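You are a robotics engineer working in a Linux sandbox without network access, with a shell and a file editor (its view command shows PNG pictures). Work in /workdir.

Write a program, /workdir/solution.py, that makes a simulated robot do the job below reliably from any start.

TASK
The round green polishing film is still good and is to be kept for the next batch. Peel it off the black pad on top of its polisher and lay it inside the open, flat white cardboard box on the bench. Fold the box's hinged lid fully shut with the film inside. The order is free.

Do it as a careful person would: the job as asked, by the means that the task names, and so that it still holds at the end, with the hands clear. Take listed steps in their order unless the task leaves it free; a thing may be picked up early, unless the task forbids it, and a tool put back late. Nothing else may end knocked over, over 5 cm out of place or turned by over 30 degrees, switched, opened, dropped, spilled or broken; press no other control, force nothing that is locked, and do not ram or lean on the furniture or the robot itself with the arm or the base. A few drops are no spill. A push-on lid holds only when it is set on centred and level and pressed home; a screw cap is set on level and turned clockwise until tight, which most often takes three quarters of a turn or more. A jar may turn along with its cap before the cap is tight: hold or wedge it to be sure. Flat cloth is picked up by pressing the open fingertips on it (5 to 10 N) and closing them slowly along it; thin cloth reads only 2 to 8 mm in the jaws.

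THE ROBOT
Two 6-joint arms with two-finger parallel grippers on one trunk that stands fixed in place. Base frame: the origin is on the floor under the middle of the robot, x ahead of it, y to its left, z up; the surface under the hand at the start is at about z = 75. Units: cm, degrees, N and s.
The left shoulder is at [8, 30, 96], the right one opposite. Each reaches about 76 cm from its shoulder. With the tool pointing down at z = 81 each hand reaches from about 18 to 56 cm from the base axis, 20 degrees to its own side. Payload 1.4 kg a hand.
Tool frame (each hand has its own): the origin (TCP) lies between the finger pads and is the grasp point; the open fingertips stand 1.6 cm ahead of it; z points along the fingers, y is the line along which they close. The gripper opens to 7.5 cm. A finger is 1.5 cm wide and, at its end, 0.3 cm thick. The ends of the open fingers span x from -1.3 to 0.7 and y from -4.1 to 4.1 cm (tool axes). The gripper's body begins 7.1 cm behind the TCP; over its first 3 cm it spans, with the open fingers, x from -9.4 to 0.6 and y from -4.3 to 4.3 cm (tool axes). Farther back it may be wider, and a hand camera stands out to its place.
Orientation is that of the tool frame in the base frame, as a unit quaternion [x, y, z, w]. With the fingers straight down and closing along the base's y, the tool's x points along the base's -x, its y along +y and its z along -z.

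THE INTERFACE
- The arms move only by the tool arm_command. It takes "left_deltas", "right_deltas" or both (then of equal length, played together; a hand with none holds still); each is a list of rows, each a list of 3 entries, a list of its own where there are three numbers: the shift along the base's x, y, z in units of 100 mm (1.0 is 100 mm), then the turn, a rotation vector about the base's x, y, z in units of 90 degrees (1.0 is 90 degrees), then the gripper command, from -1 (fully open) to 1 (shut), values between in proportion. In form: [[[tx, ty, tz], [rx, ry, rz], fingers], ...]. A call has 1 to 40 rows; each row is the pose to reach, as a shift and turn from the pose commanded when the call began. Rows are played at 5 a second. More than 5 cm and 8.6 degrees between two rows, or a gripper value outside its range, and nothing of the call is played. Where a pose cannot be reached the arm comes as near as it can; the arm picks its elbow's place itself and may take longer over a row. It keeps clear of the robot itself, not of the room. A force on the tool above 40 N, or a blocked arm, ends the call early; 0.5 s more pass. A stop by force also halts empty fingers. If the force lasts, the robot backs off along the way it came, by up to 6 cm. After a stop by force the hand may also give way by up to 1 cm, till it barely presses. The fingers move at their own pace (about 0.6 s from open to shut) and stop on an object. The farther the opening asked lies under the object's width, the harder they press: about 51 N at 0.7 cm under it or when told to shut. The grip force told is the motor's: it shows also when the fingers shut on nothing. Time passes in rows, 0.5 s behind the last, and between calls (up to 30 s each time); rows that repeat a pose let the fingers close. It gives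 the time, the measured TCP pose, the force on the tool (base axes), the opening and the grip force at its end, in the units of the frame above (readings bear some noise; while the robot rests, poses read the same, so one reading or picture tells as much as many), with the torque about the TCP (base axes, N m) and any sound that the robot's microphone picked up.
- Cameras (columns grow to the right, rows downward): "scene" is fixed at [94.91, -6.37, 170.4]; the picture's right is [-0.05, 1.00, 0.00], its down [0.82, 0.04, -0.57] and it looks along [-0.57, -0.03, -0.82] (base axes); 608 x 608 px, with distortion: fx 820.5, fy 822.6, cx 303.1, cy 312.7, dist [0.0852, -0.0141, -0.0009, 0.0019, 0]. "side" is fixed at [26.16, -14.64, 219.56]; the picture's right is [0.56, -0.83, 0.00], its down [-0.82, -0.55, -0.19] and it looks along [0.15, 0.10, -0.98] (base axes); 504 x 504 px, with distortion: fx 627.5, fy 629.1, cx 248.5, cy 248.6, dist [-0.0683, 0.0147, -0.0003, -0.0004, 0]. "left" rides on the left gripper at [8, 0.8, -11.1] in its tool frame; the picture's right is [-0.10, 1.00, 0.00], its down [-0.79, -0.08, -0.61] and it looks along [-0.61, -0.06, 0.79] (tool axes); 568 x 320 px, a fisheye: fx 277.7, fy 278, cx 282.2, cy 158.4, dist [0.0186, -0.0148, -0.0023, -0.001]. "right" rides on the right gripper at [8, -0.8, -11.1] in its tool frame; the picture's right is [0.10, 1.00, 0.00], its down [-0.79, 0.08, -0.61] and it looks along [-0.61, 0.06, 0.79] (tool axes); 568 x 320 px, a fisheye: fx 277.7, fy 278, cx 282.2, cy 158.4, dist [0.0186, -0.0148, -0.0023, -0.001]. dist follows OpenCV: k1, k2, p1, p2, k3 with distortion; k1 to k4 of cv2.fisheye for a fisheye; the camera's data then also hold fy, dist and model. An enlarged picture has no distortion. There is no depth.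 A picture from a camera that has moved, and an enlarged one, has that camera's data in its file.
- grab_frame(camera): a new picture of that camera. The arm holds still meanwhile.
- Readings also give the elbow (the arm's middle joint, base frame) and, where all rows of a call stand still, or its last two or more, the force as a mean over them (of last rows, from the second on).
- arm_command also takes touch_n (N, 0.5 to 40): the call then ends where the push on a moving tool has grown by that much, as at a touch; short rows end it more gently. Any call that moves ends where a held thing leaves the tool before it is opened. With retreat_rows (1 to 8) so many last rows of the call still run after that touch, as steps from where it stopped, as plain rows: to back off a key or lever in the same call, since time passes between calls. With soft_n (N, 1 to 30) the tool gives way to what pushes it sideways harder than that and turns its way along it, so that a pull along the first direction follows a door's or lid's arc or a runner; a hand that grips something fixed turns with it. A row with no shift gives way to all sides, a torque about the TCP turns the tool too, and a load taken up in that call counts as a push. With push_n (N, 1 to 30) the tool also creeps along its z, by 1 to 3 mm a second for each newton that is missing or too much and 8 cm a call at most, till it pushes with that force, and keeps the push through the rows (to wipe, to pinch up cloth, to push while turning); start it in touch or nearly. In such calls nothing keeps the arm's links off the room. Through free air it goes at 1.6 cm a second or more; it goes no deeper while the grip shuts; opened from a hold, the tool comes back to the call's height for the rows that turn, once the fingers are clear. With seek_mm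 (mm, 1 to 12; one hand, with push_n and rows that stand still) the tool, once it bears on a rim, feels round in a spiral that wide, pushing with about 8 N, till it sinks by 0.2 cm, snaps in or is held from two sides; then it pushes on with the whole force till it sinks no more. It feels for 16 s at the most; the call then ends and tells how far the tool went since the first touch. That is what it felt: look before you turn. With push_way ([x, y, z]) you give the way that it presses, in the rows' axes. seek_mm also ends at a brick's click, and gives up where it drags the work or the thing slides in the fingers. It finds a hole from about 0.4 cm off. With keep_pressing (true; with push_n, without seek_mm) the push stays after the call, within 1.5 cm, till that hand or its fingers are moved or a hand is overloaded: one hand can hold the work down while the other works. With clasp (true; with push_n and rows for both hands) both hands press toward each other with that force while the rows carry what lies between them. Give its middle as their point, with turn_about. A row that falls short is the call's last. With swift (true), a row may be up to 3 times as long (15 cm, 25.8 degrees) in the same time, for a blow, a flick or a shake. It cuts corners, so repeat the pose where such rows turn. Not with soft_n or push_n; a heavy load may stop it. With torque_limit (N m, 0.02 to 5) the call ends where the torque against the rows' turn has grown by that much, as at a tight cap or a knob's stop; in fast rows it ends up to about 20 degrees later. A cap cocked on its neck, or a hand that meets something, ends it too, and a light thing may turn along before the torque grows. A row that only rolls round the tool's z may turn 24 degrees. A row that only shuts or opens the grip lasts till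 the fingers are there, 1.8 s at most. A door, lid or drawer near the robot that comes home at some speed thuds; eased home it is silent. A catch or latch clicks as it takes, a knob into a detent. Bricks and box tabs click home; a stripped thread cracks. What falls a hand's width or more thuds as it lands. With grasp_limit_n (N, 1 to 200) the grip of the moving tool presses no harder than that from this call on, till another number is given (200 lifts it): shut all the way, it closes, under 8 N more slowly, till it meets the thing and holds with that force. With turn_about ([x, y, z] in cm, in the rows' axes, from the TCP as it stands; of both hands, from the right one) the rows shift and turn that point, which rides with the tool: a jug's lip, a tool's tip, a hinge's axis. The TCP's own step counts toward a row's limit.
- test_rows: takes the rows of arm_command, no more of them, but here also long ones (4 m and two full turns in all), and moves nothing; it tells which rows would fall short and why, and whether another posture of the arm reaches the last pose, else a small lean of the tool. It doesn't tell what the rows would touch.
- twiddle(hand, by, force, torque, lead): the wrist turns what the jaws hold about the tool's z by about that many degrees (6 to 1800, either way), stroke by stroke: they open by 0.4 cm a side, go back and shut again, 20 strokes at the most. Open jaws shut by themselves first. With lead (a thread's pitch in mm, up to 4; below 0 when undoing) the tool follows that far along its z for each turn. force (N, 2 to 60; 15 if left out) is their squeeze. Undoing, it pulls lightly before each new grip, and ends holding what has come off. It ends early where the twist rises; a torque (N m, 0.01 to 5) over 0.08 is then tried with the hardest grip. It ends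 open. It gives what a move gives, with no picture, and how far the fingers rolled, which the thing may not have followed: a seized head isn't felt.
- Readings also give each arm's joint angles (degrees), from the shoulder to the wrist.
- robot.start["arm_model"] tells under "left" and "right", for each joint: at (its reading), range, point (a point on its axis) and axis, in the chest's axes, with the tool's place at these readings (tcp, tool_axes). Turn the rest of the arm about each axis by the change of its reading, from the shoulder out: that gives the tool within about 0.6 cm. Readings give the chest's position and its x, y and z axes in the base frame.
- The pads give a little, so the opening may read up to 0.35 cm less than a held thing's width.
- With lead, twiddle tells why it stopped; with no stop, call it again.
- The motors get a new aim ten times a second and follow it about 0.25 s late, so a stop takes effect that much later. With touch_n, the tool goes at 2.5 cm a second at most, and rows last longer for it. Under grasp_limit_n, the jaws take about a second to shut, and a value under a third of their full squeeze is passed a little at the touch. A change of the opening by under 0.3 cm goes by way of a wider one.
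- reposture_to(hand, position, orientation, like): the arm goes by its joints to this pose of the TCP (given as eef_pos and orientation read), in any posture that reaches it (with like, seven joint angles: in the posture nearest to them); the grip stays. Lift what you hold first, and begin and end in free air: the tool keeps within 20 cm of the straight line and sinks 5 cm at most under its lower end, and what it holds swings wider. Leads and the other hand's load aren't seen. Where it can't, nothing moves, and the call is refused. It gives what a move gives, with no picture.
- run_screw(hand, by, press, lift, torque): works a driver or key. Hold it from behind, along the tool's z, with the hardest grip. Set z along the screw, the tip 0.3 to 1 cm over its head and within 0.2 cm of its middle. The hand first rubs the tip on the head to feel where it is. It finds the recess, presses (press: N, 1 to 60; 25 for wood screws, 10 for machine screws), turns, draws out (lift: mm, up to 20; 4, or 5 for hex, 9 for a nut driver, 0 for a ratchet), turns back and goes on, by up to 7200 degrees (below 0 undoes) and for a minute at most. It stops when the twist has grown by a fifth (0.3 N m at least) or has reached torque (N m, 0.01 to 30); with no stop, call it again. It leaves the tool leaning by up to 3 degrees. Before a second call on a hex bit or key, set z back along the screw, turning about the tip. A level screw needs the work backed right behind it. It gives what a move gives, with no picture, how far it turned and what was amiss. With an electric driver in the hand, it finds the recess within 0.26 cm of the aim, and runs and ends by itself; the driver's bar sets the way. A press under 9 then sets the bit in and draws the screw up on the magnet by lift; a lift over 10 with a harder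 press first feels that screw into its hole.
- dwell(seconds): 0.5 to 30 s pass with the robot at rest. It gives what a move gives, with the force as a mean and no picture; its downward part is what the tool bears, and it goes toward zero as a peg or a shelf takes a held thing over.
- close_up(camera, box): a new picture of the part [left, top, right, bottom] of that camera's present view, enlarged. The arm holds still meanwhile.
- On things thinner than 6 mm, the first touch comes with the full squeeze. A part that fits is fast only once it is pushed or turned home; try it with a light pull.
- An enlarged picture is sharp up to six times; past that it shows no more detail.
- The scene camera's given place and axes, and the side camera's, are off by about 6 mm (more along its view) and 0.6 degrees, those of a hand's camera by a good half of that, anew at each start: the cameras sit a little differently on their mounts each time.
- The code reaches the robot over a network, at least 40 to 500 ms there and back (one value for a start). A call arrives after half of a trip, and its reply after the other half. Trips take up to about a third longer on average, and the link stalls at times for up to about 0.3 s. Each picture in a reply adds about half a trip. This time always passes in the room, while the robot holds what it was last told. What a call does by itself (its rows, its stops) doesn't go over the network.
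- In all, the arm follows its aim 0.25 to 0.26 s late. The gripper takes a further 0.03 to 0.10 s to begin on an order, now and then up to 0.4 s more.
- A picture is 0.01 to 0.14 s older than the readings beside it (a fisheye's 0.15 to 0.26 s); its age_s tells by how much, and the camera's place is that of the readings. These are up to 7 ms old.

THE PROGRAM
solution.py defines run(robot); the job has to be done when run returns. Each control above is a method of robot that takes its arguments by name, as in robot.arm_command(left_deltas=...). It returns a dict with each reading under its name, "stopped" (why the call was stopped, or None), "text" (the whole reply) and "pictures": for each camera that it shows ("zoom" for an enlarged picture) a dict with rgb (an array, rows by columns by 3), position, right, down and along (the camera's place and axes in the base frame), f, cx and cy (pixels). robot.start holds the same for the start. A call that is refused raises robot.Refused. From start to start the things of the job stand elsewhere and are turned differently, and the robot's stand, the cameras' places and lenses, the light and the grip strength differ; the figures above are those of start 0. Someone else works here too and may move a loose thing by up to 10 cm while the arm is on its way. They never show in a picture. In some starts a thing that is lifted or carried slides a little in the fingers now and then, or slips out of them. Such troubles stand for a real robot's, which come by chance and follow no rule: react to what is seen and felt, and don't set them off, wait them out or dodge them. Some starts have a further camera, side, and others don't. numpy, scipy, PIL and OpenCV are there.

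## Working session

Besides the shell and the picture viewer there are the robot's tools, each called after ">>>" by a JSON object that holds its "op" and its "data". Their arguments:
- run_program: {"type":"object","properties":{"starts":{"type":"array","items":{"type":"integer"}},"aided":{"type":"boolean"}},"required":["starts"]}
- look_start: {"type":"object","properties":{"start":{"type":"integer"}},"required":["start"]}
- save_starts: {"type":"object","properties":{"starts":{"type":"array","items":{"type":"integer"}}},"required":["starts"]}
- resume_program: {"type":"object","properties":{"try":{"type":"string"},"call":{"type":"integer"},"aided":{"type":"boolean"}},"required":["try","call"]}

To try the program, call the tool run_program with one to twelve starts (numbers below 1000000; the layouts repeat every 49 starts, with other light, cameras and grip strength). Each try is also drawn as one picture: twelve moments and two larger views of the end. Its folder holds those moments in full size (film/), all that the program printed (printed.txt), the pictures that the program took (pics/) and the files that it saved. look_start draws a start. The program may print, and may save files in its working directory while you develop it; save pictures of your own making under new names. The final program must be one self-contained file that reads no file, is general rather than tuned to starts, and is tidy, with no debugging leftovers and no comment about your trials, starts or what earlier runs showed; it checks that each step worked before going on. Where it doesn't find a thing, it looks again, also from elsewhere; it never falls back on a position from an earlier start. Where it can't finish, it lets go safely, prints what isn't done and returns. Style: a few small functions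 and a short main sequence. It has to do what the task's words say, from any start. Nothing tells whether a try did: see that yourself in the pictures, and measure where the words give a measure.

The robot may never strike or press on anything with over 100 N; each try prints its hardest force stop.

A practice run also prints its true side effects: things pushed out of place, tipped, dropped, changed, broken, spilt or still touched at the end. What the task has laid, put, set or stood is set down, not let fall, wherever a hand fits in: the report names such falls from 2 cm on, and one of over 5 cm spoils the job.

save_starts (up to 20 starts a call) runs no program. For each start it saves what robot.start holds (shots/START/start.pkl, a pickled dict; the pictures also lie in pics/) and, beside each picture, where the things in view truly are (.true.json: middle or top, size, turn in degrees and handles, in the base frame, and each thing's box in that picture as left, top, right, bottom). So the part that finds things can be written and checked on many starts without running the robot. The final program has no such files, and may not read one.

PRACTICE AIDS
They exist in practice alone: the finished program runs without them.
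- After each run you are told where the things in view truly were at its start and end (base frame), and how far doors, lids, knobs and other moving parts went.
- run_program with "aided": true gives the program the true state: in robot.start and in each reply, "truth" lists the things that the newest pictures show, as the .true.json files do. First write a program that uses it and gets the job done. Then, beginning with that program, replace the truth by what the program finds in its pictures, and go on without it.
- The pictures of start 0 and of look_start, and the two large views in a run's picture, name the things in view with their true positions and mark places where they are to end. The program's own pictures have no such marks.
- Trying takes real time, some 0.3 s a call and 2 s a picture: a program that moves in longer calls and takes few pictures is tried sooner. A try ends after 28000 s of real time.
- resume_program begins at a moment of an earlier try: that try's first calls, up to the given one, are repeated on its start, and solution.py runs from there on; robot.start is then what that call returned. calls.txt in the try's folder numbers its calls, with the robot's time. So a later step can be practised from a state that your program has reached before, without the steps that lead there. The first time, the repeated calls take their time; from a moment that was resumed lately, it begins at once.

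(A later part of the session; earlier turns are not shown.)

```bash
cd /workdir; cp dev/solution_v7_clean.py solution.py; for d in runs/071_*; do echo "$d strokes $(grep -c 'cling score' $d/log.txt) scores $(grep 'cling score' $d/log.txt | awk '{printf "%s ",$3}') pinches $(grep -c 'slide_film ->' $d/log.txt) draws $(grep -c 'draw_film ->' $d/log.txt) folds $(grep -c 'fold_lid ->' $d/log.txt) $(grep -c '!!' $d/log.txt)"; done; for s in 5093 5063; do echo == $s; grep "sight_film ->\|choose\|slide_film:\|free_f\|clings" runs/071_start$s/log.txt | cut -c1-150 | grep -v "^#.*cl [4-9]" | head -42; done
```

```text
runs/071_start5047 strokes 1 scores 0.020  pinches 1 draws 0 folds 1 1
runs/071_start5052 strokes 2 scores 0.039 0.053  pinches 1 draws 0 folds 1 1
runs/071_start5054 strokes 1 scores 0.004  pinches 1 draws 0 folds 1 0
runs/071_start5056 strokes 1 scores 0.022  pinches 1 draws 0 folds 1 0
runs/071_start5057 strokes 1 scores 0.000  pinches 1 draws 0 folds 1 1
runs/071_start5062 strokes 2 scores 0.000 0.010  pinches 1 draws 0 folds 1 1
runs/071_start5063 strokes 5 scores 0.000 0.000 0.000 0.000 0.000  pinches 1 draws 0 folds 1 0
runs/071_start5066 strokes 1 scores 0.000  pinches 1 draws 0 folds 1 1
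runs/071_start5069 strokes 1 scores 0.031  pinches 1 draws 0 folds 1 1
runs/071_start5071 strokes 3 scores 0.000 0.000 0.000  pinches 1 draws 0 folds 1 1
runs/071_start5079 strokes 2 scores 0.029 0.022  pinches 1 draws 0 folds 1 0
runs/071_start5093 strokes 5 scores 0.000 0.000 0.000 0.000 0.000  pinches 1 draws 0 folds 1 1
== 5093
   #20 sight_film -> <[ 76.91  31.73 102.6 ] yaw -0.0 tilt [-0.4 -1.6]> 
   #24 sight_film -> <[ 76.85  31.92 102.04] yaw 0.5 tilt [-0.  -0.1]> 
   choose pen 1.97 reach 2.4 clear 2.4 heading 34 tilt 82 q [-18.  45.  36. 112. -51.  16.]
#26 slide_film:698 l t 63.1 cmd [ 73.25  28.71 104.41] lag [-0.28 -0.11  0.28] dR [-0.1  0.1  0.2] w 0.0 F [-8.8  1.5 -1.4] cl 2.5 el 31
#27 slide_film:699 l t 65.0 cmd [ 73.25  28.71 103.21] lag [-0.14 -0.17  0.7 ] dR [-0.3 -0.6  0.1] w 0.0 F [ 2.4 -0.8  1.9] cl 2.4 el 31
#28 slide_film:700+ l t 66.4 cmd [ 73.25  28.71 102.61] lag [-0.12 -0.15  0.79] dR [-0.2 -0.6  0.2] w 0.0 F [ 1.3 -1.   2. ] cl 2.4 el 34
#29 slide_film:700+ l t 67.8 cmd [ 73.25  28.71 102.1 ] lag [-0.04 -0.17  1.02] dR [-0.4 -1.4  0.2] w 0.0 F [ 9.5 -2.6  2.3] cl 2.0 el 36
#30 slide_film:700+ l t 68.9 cmd [ 73.25  28.71 101.83] lag [-0.   -0.18  1.22] dR [-0.4 -1.5  0.1] w 0.0 F [-2.1 -0.9  2.2] cl 1.8 el 37
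#31 slide_film:701+ l t 71.9 cmd [ 71.16  27.13 101.83] lag [0.58 0.51 1.24] dR [-0.5 -3.   0.1] w 0.0 F [ 8.2 -1.5  1.2] cl 1.8 el 38
#32 slide_film:701+ l t 73.5 cmd [ 70.58  26.44 101.83] lag [0.49 0.69 1.19] dR [-0.4 -2.7  0.5] w 0.0 F [0.7 1.8 0.5] cl 2.2 el 47
#33 slide_film:701+ l t 74.5 cmd [ 70.66  26.26 101.83] lag [0.34 0.72 1.17] dR [-0.3 -2.6  0.6] w 0.0 F [-0.1  0.8 -0.1] cl 2.2 el 48
#34 slide_film:702 l t 77.5 cmd [ 71.15  26.95 106.91] lag [-0.2   0.15  0.3 ] dR [ 0.2 -0.4  0.3] w 0.0 F [-7.5  2.2 -2.1] cl 2.7 el 36
   #35 film_clings -> False 
   #39 sight_film -> <[ 76.32  31.86 102.12] yaw 0.2 tilt [ 0.1 -0.1]> 
   choose pen 2.01 reach 2.8 clear 2.5 heading 34 tilt 82 q [-19.  46.  37. 112. -52.  16.]
#41 slide_film:698 l t 95.8 cmd [ 72.88  28.47 104.41] lag [-0.33 -0.16  0.32] dR [-0.1 -0.1  0.1] w 0.0 F [-13.6   3.   -1.5] cl 2.5 el 33
#42 slide_film:699 l t 97.7 cmd [ 72.88  28.47 103.21] lag [-0.19 -0.18  0.72] dR [-0.2 -0.6  0.2] w 0.0 F [-5.8  1.3  0.3] cl 2.5 el 34
#43 slide_film:700+ l t 98.9 cmd [ 72.88  28.47 102.63] lag [-0.18 -0.19  0.79] dR [-0.2 -0.7  0.2] w 0.0 F [ 0.8 -0.3  1.1] cl 2.5 el 37
#44 slide_film:700+ l t 100.2 cmd [ 72.88  28.47 102.12] lag [-0.14 -0.17  0.95] dR [-0.2 -1.   0.2] w 0.0 F [ 2.3 -0.7  1.5] cl 2.2 el 38
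#45 slide_film:700+ l t 101.6 cmd [ 72.88  28.47 101.78] lag [-0.04 -0.19  1.29] dR [-0.4 -1.7  0.2] w 0.0 F [ 4.4 -1.3  2. ] cl 1.8 el 39
#46 slide_film:701+ l t 104.2 cmd [ 71.27  27.05 101.78] lag [0.58 0.51 1.32] dR [-0.6 -3.   0.3] w 0.0 F [13.8 -1.7  2.3] cl 1.9 el 40
#47 slide_film:701+ l t 105.9 cmd [ 70.64  26.35 101.78] lag [0.54 0.71 1.28] dR [-0.4 -2.9  0.5] w 0.0 F [11.9 -1.9  2.8] cl 2.1 el 47
#48 slide_film:701+ l t 106.9 cmd [ 70.69  26.15 101.78] lag [0.37 0.75 1.24] dR [-0.4 -2.8  0.7] w 0.0 F [ 7.6 -0.2  2. ] cl 2.2 el 48
#49 slide_film:702 l t 110.0 cmd [ 71.23  26.86 106.91] lag [-0.17  0.03  0.54] dR [ 0.1 -0.7  0.3] w 0.0 F [-11.3   4.2  -3.7] cl 2.6 el 35
   #50 film_clings -> False 
   #54 sight_film -> <[ 75.78  31.36 102.11] yaw -1.2 tilt [-0.1 -0.2]> 
   choose pen 1.55 reach 2.4 clear 2.3 heading 34 tilt 82 q [-18.  45.  36. 112. -51.  16.]
#56 slide_film:698 l t 128.5 cmd [ 73.28  28.87 104.41] lag [-0.33 -0.26  0.49] dR [-0.4 -0.3  0.1] w 0.0 F [-2.3  0.1 -0.5] cl 2.3 el 31
#57 slide_film:699 l t 130.2 cmd [ 73.28  28.87 103.21] lag [-0.24 -0.24  0.77] dR [-0.5 -0.5  0.1] w 0.0 F [ 1.2 -1.4  2.2] cl 2.3 el 32
#58 slide_film:700+ l t 131.5 cmd [ 73.28  28.87 102.68] lag [-0.19 -0.26  0.85] dR [-0.5 -0.6  0.1] w 0.0 F [ 0.7 -0.8  1.5] cl 2.3 el 34
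#59 slide_film:700+ l t 132.8 cmd [ 73.28  28.87 102.23] lag [-0.19 -0.24  0.87] dR [-0.5 -0.7 -0. ] w 0.0 F [ 1.2 -0.8  1.8] cl 2.2 el 36
#60 slide_film:700+ l t 134.0 cmd [ 73.28  28.87 101.8 ] lag [-0.06 -0.29  1.36] dR [-0.7 -1.9  0.2] w 0.0 F [ 0.  -0.1  1.8] cl 1.7 el 36
#61 slide_film:701+ l t 137.0 cmd [ 71.27  27.12 101.8 ] lag [0.55 0.59 1.28] dR [-0.8 -2.9  0.3] w 0.0 F [8.1 0.9 1.8] cl 1.8 el 38
#62 slide_film:701+ l t 138.8 cmd [ 70.66  26.25 101.8 ] lag [0.46 0.8  1.21] dR [-0.5 -2.5  0.7] w 0.0 F [2.8 0.7 1.8] cl 2.2 el 47
#63 slide_film:701+ l t 139.9 cmd [ 70.75  26.03 101.8 ] lag [0.28 0.79 1.24] dR [-0.3 -2.5  0.8] w 0.0 F [2.7 2.1 1.1] cl 2.2 el 47
#64 slide_film:702 l t 142.9 cmd [ 71.21  26.84 106.91] lag [-0.2   0.08  0.46] dR [-0.  -0.3  0.2] w 0.0 F [-9.9  2.5 -3.6] cl 2.6 el 35
   #65 film_clings -> False 
   #69 sight_film -> <[ 74.94  30.73 102.1 ] yaw -0.3 tilt [-0.  -0.2]> 
   choose pen 1.61 reach 3.1 clear 2.5 heading 34 tilt 82 q [-19.  47.  39. 111. -52.  16.]
#71 slide_film:698 l t 160.5 cmd [ 72.53  28.15 104.41] lag [-0.26 -0.02  0.24] dR [ 0.  -0.   0.2] w 0.0 F [-9.2  1.7 -1.6] cl 2.5 el 35
#72 slide_film:699 l t 162.4 cmd [ 72.53  28.15 103.21] lag [-0.16 -0.07  0.76] dR [-0.2 -0.7  0.2] w 0.0 F [ 1.7 -0.6  1.5] cl 2.5 el 36
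#73 slide_film:700+ l t 163.8 cmd [ 72.53  28.15 102.68] lag [-0.14 -0.04  0.78] dR [-0.2 -0.7  0.2] w 0.0 F [ 1.6 -0.8  1.8] cl 2.5 el 38
== 5063
   #28 sight_film -> <[ 76.96  25.25 102.16] yaw 0.4 tilt [-1.   1.8]> 
   #32 sight_film -> <[ 76.82  25.16 102.  ] yaw 0.1 tilt [-0.1  0.1]> 
   choose pen 2.32 reach 2.8 clear 3.2 heading -36 tilt 82 q [ 17.  45.  36. 112.  53. -15.]
#33 slide_film:697 l t 66.2 cmd [ 67.97  34.72 110.79] lag [-0.2  -0.2   0.26] dR [0.6 0.1 0.3] w 0.0 F [-3.1 -1.7 -1.5] cl 3.1 el 37
#34 slide_film:698 l t 69.2 cmd [ 72.81  29.66 104.29] lag [-0.31  0.17  0.25] dR [0.2 0.2 0. ] w 0.0 F [-7.4 -0.8 -1.2] cl 3.7 el 33
#35 slide_film:699 l t 70.8 cmd [ 72.81  29.66 103.09] lag [-0.14  0.21  0.87] dR [ 0.4 -0.7 -0. ] w 0.0 F [0.6 0.7 2.2] cl 3.4 el 34
#36 slide_film:700+ l t 71.9 cmd [ 72.81  29.66 102.66] lag [-0.15  0.15  0.54] dR [ 0.4 -0.4 -0. ] w 0.0 F [3.3 0.8 1.9] cl 3.1 el 36
#37 slide_film:700+ l t 73.2 cmd [ 72.81  29.66 101.9 ] lag [-0.04  0.19  1.  ] dR [ 0.5 -1.3 -0. ] w 0.0 F [3.6 1.4 3.3] cl 2.3 el 37
#38 slide_film:700+ l t 74.3 cmd [ 72.81  29.66 101.6 ] lag [-0.    0.18  1.29] dR [ 0.5 -1.5 -0.1] w 0.0 F [4.9 1.5 3.2] cl 2.0 el 39
#39 slide_film:701+ l t 76.7 cmd [ 71.49  30.98 101.6 ] lag [ 0.56 -0.52  1.29] dR [ 0.7 -3.  -0.1] w 0.0 F [10.5  1.7  3.3] cl 2.0 el 40
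#40 slide_film:701+ l t 78.2 cmd [ 70.93  31.68 101.6 ] lag [ 0.5  -0.65  1.26] dR [ 0.5 -2.7 -0.5] w 0.0 F [8.3 1.3 2.6] cl 2.0 el 46
#41 slide_film:702 l t 81.1 cmd [ 71.48  31.16 106.79] lag [-0.2  -0.16  0.7 ] dR [ 0.1 -0.7 -0.4] w 0.0 F [-9.7 -2.1 -3. ] cl 2.5 el 33
   #42 film_clings -> False 
   #46 sight_film -> <[ 76.33  25.45 102.03] yaw 0.2 tilt [-0.2  0. ]> 
   choose pen 2.23 reach 3.8 clear 2.8 heading -46 tilt 82 q [ 17.  49.  42. 115.  62.  41.]
#47 slide_film:697 l t 99.2 cmd [ 67.38  34.86 110.79] lag [-0.2  -0.12  0.33] dR [ 0.5 -0.3  0.4] w 0.0 F [1.6 1.2 1.2] cl 3.8 el 43
#48 slide_film:698 l t 102.3 cmd [ 72.23  29.81 104.29] lag [-0.28  0.04  0.22] dR [ 0.2  0.  -0.1] w 0.0 F [-16.   -3.   -1.8] cl 3.5 el 41
#49 slide_film:699 l t 104.0 cmd [ 72.23  29.81 103.09] lag [-0.09  0.11  0.9 ] dR [ 0.4 -0.8  0. ] w 0.0 F [2.2 1.3 3.1] cl 2.9 el 42
#50 slide_film:700+ l t 105.2 cmd [ 72.23  29.81 102.69] lag [-0.11  0.04  0.92] dR [ 0.4 -0.8  0. ] w 0.0 F [ 1.1 -0.4  1.5] cl 2.8 el 44
#51 slide_film:700+ l t 106.3 cmd [ 72.23  29.81 102.31] lag [-0.1   0.06  0.97] dR [ 0.4 -0.8 -0.1] w 0.0 F [-1.9  0.1  1.4] cl 2.7 el 45
#52 slide_film:700+ l t 107.5 cmd [ 72.23  29.81 101.98] lag [-0.14  0.08  1.04] dR [ 0.3 -0.9  0. ] w 0.0 F [0.1 1.6 1.3] cl 2.4 el 45
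#53 slide_film:700+ l t 108.4 cmd [ 72.23  29.81 101.71] lag [-0.07  0.08  1.13] dR [ 0.3 -1.  -0.1] w 0.0 F [2.9 0.1 1.9] cl 2.1 el 46
#54 slide_film:700+ l t 109.3 cmd [ 72.23  29.81 101.54] lag [-0.04  0.09  1.28] dR [ 0.6 -1.2 -0. ] w 0.0 F [ 1.4 -0.2  2.4] cl 2.0 el 46
#55 slide_film:701+ l t 111.2 cmd [ 71.37  30.82 101.54] lag [ 0.57 -0.47  1.28] dR [ 0.8 -3.  -0.2] w 0.0 F [ 6.7 -0.4  1.9] cl 2.0 el 47
#56 slide_film:701+ l t 112.8 cmd [ 70.76  31.39 101.54] lag [ 0.53 -0.55  1.28] dR [ 0.7 -2.9 -0.5] w 0.0 F [8.5 0.5 1.4] cl 2.0 el 50
#57 slide_film:702 l t 115.7 cmd [ 71.32  30.91 106.79] lag [-0.13 -0.1   0.5 ] dR [ 0.2 -0.8 -0.2] w 0.0 F [-7.4 -0.7 -1.1] cl 2.4 el 39
   #58 film_clings -> False 
   #62 sight_film -> <[ 75.54  25.99 102.04] yaw -0.7 tilt [-0.2  0. ]> 
   choose pen 2.07 reach 2.9 clear 3.2 heading -36 tilt 82 q [ 18.  46.  37. 112.  53. -15.]
#63 slide_film:697 l t 133.8 cmd [ 67.8   34.88 110.79] lag [-0.26 -0.18  0.16] dR [0.5 0.3 0.3] w 0.0 F [-5.6 -2.3 -0.7] cl 3.1 el 38
#64 slide_film:698 l t 136.8 cmd [ 72.64  29.83 104.29] lag [-0.32  0.12  0.31] dR [ 0.3  0.1 -0. ] w 0.0 F [-12.3  -2.   -2.8] cl 3.8 el 34
#65 slide_film:699 l t 138.6 cmd [ 72.64  29.83 103.09] lag [-0.12  0.08  0.62] dR [ 0.4 -0.4 -0. ] w 0.0 F [7.1 1.7 2.4] cl 3.4 el 35
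#66 slide_film:700+ l t 139.9 cmd [ 72.64  29.83 102.41] lag [-0.08  0.1   0.76] dR [ 0.4 -0.6 -0.1] w 0.0 F [4.3 1.3 2.7] cl 2.8 el 37
#67 slide_film:700+ l t 141.0 cmd [ 72.64  29.83 101.87] lag [0.01 0.07 0.98] dR [ 0.6 -1.6 -0.1] w 0.0 F [4.8 1.6 2.5] cl 2.3 el 39
#68 slide_film:700+ l t 142.1 cmd [ 72.64  29.83 101.55] lag [0.02 0.06 1.28] dR [ 0.6 -1.7 -0.1] w 0.0 F [2.4 0.9 2.2] cl 2.0 el 40
#69 slide_film:701+ l t 144.2 cmd [ 71.61  31.22 101.55] lag [ 0.55 -0.6   1.3 ] dR [ 0.8 -2.8 -0.4] w 0.0 F [8.7 0.6 1.1] cl 2.0 el 41
#70 slide_film:701+ l t 145.8 cmd [ 71.08  31.88 101.55] lag [ 0.4  -0.69  1.28] dR [ 0.5 -2.7 -0.7] w 0.0 F [ 1.1 -1.8  2. ] cl 2.0 el 45
#71 slide_film:701+ l t 146.7 cmd [ 71.23  31.98 101.55] lag [ 0.2  -0.7   1.25] dR [ 0.5 -2.7 -0.7] w 0.0 F [-1.6 -2.3 -0.3] cl 2.0 el 45
#72 slide_film:702 l t 149.6 cmd [ 71.63  31.28 106.79] lag [-0.17 -0.    0.58] dR [ 0.1 -0.6 -0.1] w 0.0 F [-9.2 -2.7 -2.5] cl 2.4 el 32
   #73 film_clings -> False 
   #77 sight_film -> <[ 75.09  26.53 102.02] yaw 0.3 tilt [-0.2  0. ]> 
   choose pen 1.57 reach 2.7 clear 3.1 heading -36 tilt 82 q [ 17.  45.  36. 112.  52. -15.]
```

```bash
cd /workdir; ls; ls dev dev/p; ls runs | tail -15; cat dev/p/build.sh; wc -l solution.py dev/p/*.py
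```

```text
dev
pics
runs
shots
solution.py
start0
dev:
core.py
e1.py
e2.py
e3.py
e4.py
e5.py
e6.py
e7.py
e_steps_v1.py
e_steps_v2.py
kin.py
layouts.pkl
lg.sh
lib.py
m.png
m1.png
m2.png
mont.py
montage.py
p
p_v3
p_v4
p_v5
p_v7
plan.py
snag_m.png
solution_v7_clean.py
sum.py
summary.py
t1.py
t10.py
t11.py
t12.py
t2.py
t3.py
t4.py
t5.py
t6.py
t7.py
t8.py
t9.py
v.png
v2024.png
vis.py

dev/p:
a_head.py
b_see.py
build.sh
c_plan.py
d_arm.py
e_steps.py
m_f2.py
m_new.py
m_old.py
res.sh
t_box.py
t_box2.py
t_cal.py
t_false.py
t_fold.py
t_fold2.py
t_fold3.py
t_fold4.py
t_glare.py
t_glare2.py
t_inbox.py
t_lid.py
t_look.py
t_off.py
t_pad.py
t_peel.py
t_peel2.py
t_place.py
t_plan.py
t_plan2.py
t_plate.py
t_prof.py
t_rest.py
t_ring.py
t_roll.py
t_roll2.py
t_scene.py
t_scene2.py
t_shut.py
t_sight.py
t_sight2.py
t_sim.py
t_snag.py
t_snag2.py
t_snag3.py
t_stroke.py
t_strokes_all.py
t_tip.py
t_tip2.py
t_tip3.py
t_tray.py
t_tray2.py
t_tray3.py
t_tray4.py
t_warp.py
t_wd.py
t_x.py
x_cling.py
x_data.py
x_f2.py
x_f3.py
x_fold.py
x_free.py
x_free2.py
x_lay.py
x_lift.py
x_lift0.py
x_many.py
x_many2.py
x_many3.py
x_moved.py
x_nudge.py
x_osc.py
x_put.py
x_rem.py
x_stop.py
x_stroke.py
z_dbg.py
z_opt.py
z_res.py
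z_set.py
070_start4923
070_start4935
070_start4978
071_start5047
071_start5052
071_start5054
071_start5056
071_start5057
071_start5062
071_start5063
071_start5066
071_start5069
071_start5071
071_start5079
071_start5093
#!/bin/bash
cd /workdir/dev/p; cat a_head.py b_see.py c_plan.py d_arm.py e_steps.py $@ > /workdir/solution.py; python3 -c "exec(open('/workdir/solution.py').read())" && wc -l /workdir/solution.py
   926 solution.py
    85 dev/p/a_head.py
   185 dev/p/b_see.py
   106 dev/p/c_plan.py
   130 dev/p/d_arm.py
   426 dev/p/e_steps.py
    13 dev/p/m_f2.py
     7 dev/p/m_new.py
     5 dev/p/m_old.py
    25 dev/p/t_box.py
    15 dev/p/t_box2.py
    34 dev/p/t_cal.py
    23 dev/p/t_false.py
    22 dev/p/t_fold.py
    17 dev/p/t_fold2.py
    17 dev/p/t_fold3.py
    13 dev/p/t_fold4.py
    35 dev/p/t_glare.py
    39 dev/p/t_glare2.py
    24 dev/p/t_inbox.py
    20 dev/p/t_lid.py
    13 dev/p/t_look.py
    14 dev/p/t_off.py
    24 dev/p/t_pad.py
    42 dev/p/t_peel.py
    13 dev/p/t_peel2.py
    10 dev/p/t_place.py
    25 dev/p/t_plan.py
    20 dev/p/t_plan2.py
    17 dev/p/t_plate.py
    10 dev/p/t_prof.py
    12 dev/p/t_rest.py
    14 dev/p/t_ring.py
    11 dev/p/t_roll.py
    20 dev/p/t_roll2.py
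    10 dev/p/t_scene.py
    12 dev/p/t_scene2.py
    19 dev/p/t_shut.py
    31 dev/p/t_sight.py
    30 dev/p/t_sight2.py
    67 dev/p/t_sim.py
     9 dev/p/t_snag.py
    24 dev/p/t_snag2.py
    19 dev/p/t_snag3.py
    25 dev/p/t_stroke.py
    34 dev/p/t_strokes_all.py
    29 dev/p/t_tip.py
    20 dev/p/t_tip2.py
    20 dev/p/t_tip3.py
    36 dev/p/t_tray.py
    28 dev/p/t_tray2.py
    27 dev/p/t_tray3.py
    28 dev/p/t_tray4.py
    14 dev/p/t_warp.py
    10 dev/p/t_wd.py
    40 dev/p/t_x.py
    17 dev/p/x_cling.py
    35 dev/p/x_data.py
     3 dev/p/x_f2.py
    11 dev/p/x_f3.py
    23 dev/p/x_fold.py
    14 dev/p/x_free.py
    24 dev/p/x_free2.py
     5 dev/p/x_lay.py
    10 dev/p/x_lift.py
     2 dev/p/x_lift0.py
    40 dev/p/x_many.py
    47 dev/p/x_many2.py
    33 dev/p/x_many3.py
    31 dev/p/x_moved.py
     6 dev/p/x_nudge.py
    12 dev/p/x_osc.py
     7 dev/p/x_put.py
    24 dev/p/x_rem.py
     3 dev/p/x_stop.py
    12 dev/p/x_stroke.py
   103 dev/p/z_dbg.py
     1 dev/p/z_opt.py
    22 dev/p/z_res.py
     2 dev/p/z_set.py
  3431 total
```

```bash
cd /workdir; cat dev/p/e_steps.py
```

```text
# ---------------------------------------------------------------- finding

def rest(arm):
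    arm.swing(Frame(arm.base + 18 * way(5 * arm.side) + 105 * UP, tool(5 * arm.side, 25, 0)))


def withdraw(arm):
    """Leave the start pose, which may be close to things: up, then back and inward."""
    arm.move(Frame(arm.aim.p + [-1.5, 0, 5], tool(0, 10, 0)))
    arm.opening = 0
    arm.move(Frame([24, 22 * arm.side, 102], tool(0, 15, 0)), step=2)
    rest(arm)


def look_out(arm, heading):
    """Go above everything on the bench, with the camera facing along the heading."""
    arm.swing(Frame(arm.base + 36 * way(heading) + 113 * UP, tool(heading, 62, 90 * arm.side)))


def look_down(arm, spot):
    reach = min(np.linalg.norm((spot - arm.base)[:2]) + 2, 45)
    heading = arm.radial(spot) + arm.side * np.degrees(9 / reach)
    arm.swing(Frame(arm.base + reach * way(heading) + 104 * UP, tool(heading, 38, 90 * arm.side)))


def overviews(robot, arms):
    for camera in ('side', 'scene'):
        if camera in robot.start['pictures']:
            yield View(robot.grab_frame(camera=camera)['pictures'][camera])
    for arm in arms:
        for inward in (15, 40):
            look_out(arm, -inward * arm.side)
            yield arm.view()
        rest(arm)


def find_pad(robot, arms):
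    """The middle of the pad under the green film, turned as its polisher is."""
    ahead = level([60, 0, BENCH_Z + PAD_HIGH])
    for view in overviews(robot, arms):
        film = find_film(view, ahead, 60, [0], 1, clarity=0.45)
        if film:
            sight = film.p - view.eye
            pad = view.eye + sight * (ahead.p - view.eye)[2] / sight[2]
            plates = find_squares(view, level(pad, bearing(pad)).out(PLATE), 1.6, PLATE_HALF,
                                  bearing(pad) + np.arange(-45, 45, 1.5), 0.5)
            return level(pad, plates[0].yaw)
    raise GiveUp('the green film was not found')


def find_mount(arm):
    """Learn how the hand's camera sits on its mount."""
    views = [View(arm.picture())]
    for inward in (35, 15):
        look_out(arm, -inward * arm.side)
        views.append(View(arm.picture()))
    fingers, clear = fit_fingers(views, arm.reading)
    if clear.mean() > 0.5:
        arm.mount = fingers.inverse()


def sight_film(arm, near, span):
    """The film, measured in a close-up, if it lies within `span` of `near`."""
    view = arm.view(grid(near, 8 + span / 2, 8 + span / 2))
    return find_film(view, level(near.p), span, np.linspace(-span, span, 13), span / 3)


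def look_at_pad(arm, pad):
    heading = arm.radial(pad.p)
    for back, high in ((17, 12), (19, 18), (23, 12)):
        arm.swing(Frame(pad.p - back * way(heading) + high * UP,
                        tool(heading + 12 * arm.side, 62, 90 * arm.side)))
        film = sight_film(arm, pad, 6)
        if film:
            return film
    raise GiveUp('the film is not seen on its pad')


def sight_box(arm, near, span):
    """The box, if it stands within `span` of `near`, and the close-up that shows it."""
    view = arm.view(grid(near, 8 + span, 8 + span))
    rims = find_squares(view, near.out(RIM_HIGH * UP), span, RIM_HALF, near.yaw + np.arange(-6, 7, 3), 0.6)
    box, clear = fit_box(view, rims[0].shifted(-RIM_HIGH * UP))
    return box if clear.mean() > 0.4 else None, view


def on_bench(arm, box):
    far = max(np.linalg.norm(box.p - arm.pose.p) / 15, 1)
    return arm.learn(box, BENCH_Z * UP, [np.inf, np.inf, 0.25 * far, 0.7 * far**2])


def find_box(arm, pad):
    """Look down on the bench before the polisher, from place to place, for the box and its lid."""
    for aside in (0, 10, -10, 20, -20):
        spot = pad.out([-29, aside * arm.side, 0]) * [1, 1, 0] + (BENCH_Z + RIM_HIGH) * UP
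        look_down(arm, spot)
        rims = find_squares(arm.view(), spot, 20, RIM_HALF, range(0, 90, 3), 0.6)
        box, view = sight_box(arm, rims[0].shifted(-RIM_HIGH * UP), 3)
        if box:
            turned = [Frame(box.p, box.R * turn('z', angle)) for angle in (0, 90, 180, 270)]
            votes = [lid_vote(view, box) for box in turned]
            if max(votes) > max(-0.1, sorted(votes)[-2] + 0.3):
                return on_bench(arm, turned[np.argmax(votes)])
    raise GiveUp('the open box was not found')


def calibrate(arm, pad):
    """Learn the arm's errors from the box and the film; gives the pad as this arm finds it."""
    find_mount(arm)
    find_box(arm, pad)
    look_out(arm, arm.radial(pad.p))
    seen = look_at_pad(arm, pad)
    under = level(seen.p, pad.yaw).out(PLATE)
    to_middle = find_tray(arm.view(), under) - under
    doubts = [0.9, 0.9, 0.9, 0.4]
    if np.linalg.norm(to_middle) > 1.5:        # the film has been moved on its pad
        seen, doubts = seen.shifted(to_middle), [5, 5, 0.9, 0.6]
    return level(arm.learn(seen, pad.p, doubts).p, pad.yaw)


# ---------------------------------------------------------------- peeling

def tip_at(point, R):
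    return Frame(point - R.apply(TIP), R)


def stroke_options(pad, film, goal, rolls=(26, -26)):
    """Ways for a fingertip to come down on the film and draw it toward a goal, staying on the pad.

    The hand is rolled, so that only the outer corner of one finger touches.
    """
    middle, inward, options = np.array([*film.p[:2], pad.p[2]]), way(bearing(pad.p - goal)), []
    for skew, tilt, roll, ahead in product(range(-30, 31, 10), (66, 72, 77, 82), rolls,
                                           (-2, 0, 1, 2, 3.3, 4.5, 5.5)):
        track = np.linspace(middle, goal, 50) + ahead * way(bearing(goal - middle))
        on_pad = np.linalg.norm(track - pad.p, axis=1) < PAD_R - 0.45
        if on_pad[:15].all():
            R = tool(bearing(inward) + skew, tilt, roll)
            touch, end = (tip_at(spot - R.apply([0.7, 0, 0]), R) for spot in track[on_pad][[0, -1]])
            penalty = abs(skew) / 60 + abs(tilt - 70) / 10 + abs(ahead - 1.5) / 8 + np.mean(~on_pad)
            options.append((penalty, [touch.shifted(8 * UP - 7 * inward),
                                      touch.shifted(3 * UP - 2 * inward), touch, end]))
    return options


def choose_gap(arm, pad):
    """A place for the film's middle at which its edge stands out between two of the posts."""
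    def cost(face, aslant):
        goal = pad.out(OVERHANG * way(face + aslant))
        return cheapest(arm, stroke_options(pad, pad, goal, [0]), obstacles(pad))[0] + abs(aslant) / 50

    face, aslant = min(product((90, 180, 270), (-15, 0, 15)), key=lambda gap: cost(*gap))
    return pad.out(OVERHANG * way(face + aslant))


def film_clings(arm):
    """Whether a broad patch of green shows round the raised fingertips."""
    view = arm.view()
    green = view.sample(view.green, grid(arm.pose.carry(level(TIP)), 4, 0.1)[:60])
    return ndimage.binary_opening(green > np.nanmedian(view.green) + 10, np.ones((4, 4))).mean() > 0.065


def free_fingers(arm, touch):
    """If the film has caught on a fingertip, open the jaws; failing that, pin it with each in turn."""
    touch = Frame(touch.p, turn('ZYZ', touch.R.as_euler('ZYZ', degrees=True) * [1, 1, 0]))
    for rock in (0, 15, 15, 15):
        if not film_clings(arm):
            return
        arm.grip(3)
        if rock:
            arm.move(touch.shifted(4 * UP), touch.shifted(0.3 * UP), step=0.3)
            arm.press(1.5)
            arm.move(*[Frame(arm.aim.p, touch.R * turn('z', roll)) for roll in (rock, -rock, 0)])
            arm.move(touch.shifted(4 * UP), step=0.5)
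        arm.grip(0)


def slide_film(arm, pad):
    """Stroke the film until its edge stands out far enough over the pad's rim; gives the film."""
    goal, lead, left = choose_gap(arm, pad), 1.3, np.inf
    for _ in range(12):
        film = look_at_pad(arm, pad)
        before, left = left, np.linalg.norm((goal - film.p)[:2])
        if left < 1.5:
            return film
        if abs(left - before) < 0.3:
            lead = min(lead + 0.3, 2.2)
        clear, near, touch, end = choose(arm, stroke_options(pad, film, goal), obstacles(pad))
        arm.swing(clear)
        arm.move(near, touch.shifted(1.5 * UP))
        arm.move(touch.shifted(0.3 * UP), step=0.3)
        arm.press(lead)
        arm.drag(end.p)
        arm.move(end.shifted(4 * UP), step=0.5)
        free_fingers(arm, touch)
        arm.move(clear)
    raise GiveUp('the film does not slide on its pad')


def plan_pinch(arm, pad, film):
    """Poses that bring the open jaws over and under the edge that stands out."""
    inward, options = bearing(pad.p - film.p), []
    for skew, tilt, roll in product(range(-30, 31, 15), (66, 72, 78), (90, -90)):
        ahead = way(inward + skew)
        pinch = tip_at(film.p - 4.9 * ahead + 0.15 * UP, tool(inward + skew, tilt, roll * arm.side))
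        options.append((abs(skew) / 30 + abs(tilt - 72) / 12 + (roll < 0),
                        [pinch.shifted(up * UP - back * ahead)
                         for up, back in ((10, 8), (4, 4.5), (0, 3), (0, 0))]))
    return choose(arm, options, obstacles(pad), JAWS_AJAR)


def peel_film(arm, pad):
    """Pinch the film's edge and lift it off; gives where its middle lay, and that in the tool frame."""
    for deeper, lower in ((0, 0), (0.6, 0.4), (1.2, 0.8), (0.6, -0.5)):    # a bent film misleads the eye
        film = slide_film(arm, pad)
        clear, near, before, pinch = plan_pinch(arm, pad, film)
        arm.swing(clear)
        arm.move(near)
        shift = (sight_film(arm, level(film.p), 2) or film).p - film.p
        shift += deeper * way(bearing(pinch.p - before.p)) - lower * UP
        arm.opening = JAWS_AJAR
        arm.settle(before.shifted(shift))
        if arm.settle(pinch.shifted(shift)) > 0.6:
            arm.move(before.shifted(shift))
        arm.grip(0)
        held = arm.pose.into(film.p + shift)
        arm.move(arm.aim.shifted(4 * UP), step=0.5)
        arm.move(clear)
        if arm.holds:
            return film.p + shift, held
    raise GiveUp('the film could not be pinched')


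# ---------------------------------------------------------------- laying

def plan_lay(arm, held, place, blocks):
    """Poses, in the frame of the place, that land the film's free edge and unroll it from there."""
    free = np.linalg.norm(held[1:]) - TIP[2] + FILM_R
    chord, rolled, options = free - 0.7, 90 * np.sign(joints(arm.side, arm.aim)[5]), []
    for heading, tilt, roll in product(range(0, 360, 15), range(0, 71, 10), (90, -90)):
        slope, R = np.radians(90 - tilt), tool(heading, tilt, roll)
        stages = [(4.8 - (chord + back) * np.cos(slope), chord * np.sin(slope) + up)
                  for back, up in ((0, 8), (0, 2), (2, 0))]
        stages += [(6.55 - free + radius * (slope - np.sin(slope)), max(radius * (1 - np.cos(slope)), 1.6))
                   for radius in (chord / slope, 3.5)]
        poses = [tip_at(along * way(heading) + (FLOOR + high) * UP - R.apply([held[0], 0, 0]), R)
                 for along, high in stages]
        options.append((abs(tilt - 40) / 25 + abs((heading + 45) % 90 - 45) / 60 + 1.5 * (roll != rolled),
                        [place.carry(pose) for pose in poses]))
    return [place.inverse().carry(pose) for pose in choose(arm, options, blocks, JAWS_AJAR)]


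def let_go(arm, clear):
    arm.grip(JAWS_AJAR)
    arm.move(arm.aim.shifted(arm.aim.R.apply(-3.5 * UP)), step=0.4)
    arm.move(clear)
    arm.grip(0)


def lay_film(arm, pad, held):
    """Unroll the film into the box, which is sighted anew at each stage; gives the box."""
    look_out(arm, arm.radial(pad.p))
    box, may_have_moved = find_box(arm, pad), True
    for _ in range(4):
        above, *path = plan_lay(arm, held, box, obstacles(pad) + lid_blocks(box))
        arm.swing(box.carry(above))
        for pose in path:
            arm.settle(box.carry(pose))
            if not arm.holds:
                raise GiveUp('the film slipped out of the fingers')
            seen, _ = sight_box(arm, box, 3)
            if seen:
                box = on_bench(arm, seen)
            elif may_have_moved:
                break
        else:
            arm.settle(box.carry(path[-1]))
            let_go(arm, box.carry(path[0]))
            return box
        arm.move(box.carry(above))
        before, box = box, find_box(arm, pad)
        may_have_moved = np.linalg.norm(box.p - before.p) > 2
    raise GiveUp('the box could not be kept in sight')


def put_back(arm, pad, held, spot):
    place = level(spot - FLOOR * UP, bearing(pad.p - spot))
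    above, *path = [place.carry(pose) for pose in plan_lay(arm, held, place, obstacles(pad))]
    arm.move(arm.pose.shifted(6 * UP))
    look_out(arm, arm.radial(pad.p))
    arm.swing(above)
    arm.move(*path, step=0.5)
    let_go(arm, above)


def sight_filled_box(arm, near, span):
    """The box and where the film's middle lies in it, if both are seen."""
    box, view = sight_box(arm, near, span)
    film = box and find_film(view, box, 8, [FLOOR], 0.5)
    return (box, box.into(film.p) * [1, 1, 0]) if film else (None, None)


def draw_film(arm, spot, shift):
    """Set a fingertip on the film at a spot and draw it along."""
    above = arm.aim
    arm.move(tip_at(spot + 1.5 * UP, above.R))
    arm.move(arm.aim.shifted(-1.5 * UP), step=0.3)
    arm.press(1.2)
    arm.drag(arm.pose.p + shift)
    arm.move(arm.pose.shifted(2 * UP), step=0.5)
    arm.move(above)


def centre_film(arm, pad, held, box):
    """See that the film lies within the walls, and draw it there if it does not; gives the box."""
    for _ in range(5):
        seen, offset = sight_filled_box(arm, box, 3)
        if not seen:
            box = find_box(arm, pad)
            arm.swing(box.carry(plan_lay(arm, held, box, obstacles(pad) + lid_blocks(box))[0]))
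            continue
        box = on_bench(arm, seen)
        if np.abs(offset).max() < SLACK:
            return box
        draw_film(arm, box.out(offset / 2 + FLOOR * UP), -box.R.apply(offset))
    raise GiveUp('the film is not seen to lie flat in the box')


# ---------------------------------------------------------------- folding

def fold_options(arm, pad, box):
    """Ways for a fingertip to get behind the lid, swing it over, and lead it down by its middle.

    The finger must be rising steeply when it meets the lid, or it pushes the light box along.
    """
    hand, lid, blocks = np.vstack([hand_points(0), FINGER_END]), lid_blocks(box), obstacles(pad)
    options, best_lean = [], tool(box.yaw + 180, 25, 0).apply(UP)
    for (behind, low), aside in product(((9.7, 8.9), (11.5, 7), (13.5, 5.5)), (0, -5, 5)):
        arc = [*product((118, 105, 92, 79, 66, 53, 66), [aside]), *product(range(66, 0, -13), [0])]
        tips = [box.out(HINGE + [behind, aside, low])]
        tips += [lid_frame(box, angle).out([12.6, y, 0]) for angle, y in arc]
        for heading, tilt, roll in product(range(0, 360, 30), (25, 35, 50), range(-90, 91, 45)):
            R = tool(box.yaw + heading, tilt, roll)
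            poses, along = [Frame(p, R) for p in tips - R.apply(TIP)], R.apply(UP)
            entry = [poses[0].shifted(4 * UP - 9 * along), poses[0].shifted(-6 * along), poses[0]]
            room = min(clearance(np.vstack([pose.out(hand) for pose in entry]), lid),
                       clearance(poses[0].out(FINGER_END), blocks))
            penalty = 3 * np.linalg.norm(along - best_lean) + abs(aside) / 5 - abs(roll) / 90
            options.append((penalty + cramp(room), [*entry, *poses[1:], poses[-1].shifted(7 * UP)]))
    return options


def fold_lid(arm, pad, box):
    above, near, start, *arc, clear = choose(arm, fold_options(arm, pad, box), obstacles(pad))
    arm.swing(above)
    arm.move(near, start)
    arm.move(*arc, step=0.55)
    arm.press(1.5)
    arm.move(clear, step=0.5)


def lid_is_shut(arm, box):
    """Whether the lid lies level at the height of the walls, with no green showing round it."""
    look_down(arm, box.p)
    view = arm.view(grid(box, 11, 11))
    tops = find_squares(view, box.out(RIM_HIGH * UP), 5, LID_HALF, box.yaw + np.arange(-15, 16, 3), 0.4)
    lid, clear = fit_shut_lid(view, tops[0])
    green = view.sample(view.green, grid(tops[0], 8, 0.25))
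    return (clear.mean() > 0.5 and lid.R.apply(UP)[2] > np.cos(np.radians(4))
            and np.mean(green > np.nanmedian(green) + 20) < 0.005)


def follow_box(arm, pad, box):
    """The filled box as it now stands; the film in it makes up for walls that are hard to see."""
    seen, offset = sight_filled_box(arm, box, 5)
    if not seen:
        return find_box(arm, pad)
    return on_bench(arm, seen.shifted(seen.R.apply(offset - np.clip(offset, -SLACK, SLACK))))


def shut_lid(arm, other, pad, box):
    """Fold the lid with whichever arm stands better for it, until it is seen to be shut."""
    arm.move(arm.aim.shifted(6 * UP))
    look_down(arm, box.p)
    own, others = (cheapest(each, fold_options(each, pad, box), obstacles(pad))[0] for each in (arm, other))
    if others + 1 < own:
        rest(arm)
        arm = other
        find_mount(arm)
        look_down(arm, box.p)
    box = follow_box(arm, pad, box)
    for _ in range(3):
        fold_lid(arm, pad, box)
        if lid_is_shut(arm, box):
            return
        with suppress(GiveUp):                 # a lid that is partly shut hides the box
            box = follow_box(arm, pad, box)
    raise GiveUp('the lid does not stay shut')


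def run(robot):
    arms = [Arm(robot, 1), Arm(robot, -1)]
    undone = 'the film is not in the box and the lid is not shut'
    try:
        for arm in arms:
            withdraw(arm)
        pad = find_pad(robot, arms)
        arm, other = arms if pad.p[1] > 0 else arms[::-1]
        pad = calibrate(arm, pad)
        spot, held = peel_film(arm, pad)
        try:
            box = lay_film(arm, pad, held)
        finally:
            if arm.holds:
                put_back(arm, pad, held, spot)
        box = centre_film(arm, pad, held, box)
        undone = 'the lid is not shut'
        shut_lid(arm, other, pad, box)
        print('Done: the film lies in the box and the lid is shut.')
    except (GiveUp, robot.Refused) as trouble:
        print(f'Not done: {undone} ({trouble}).')
        with suppress(GiveUp, robot.Refused):
            for arm in arms:
                arm.move(arm.pose.shifted(5 * UP))
```

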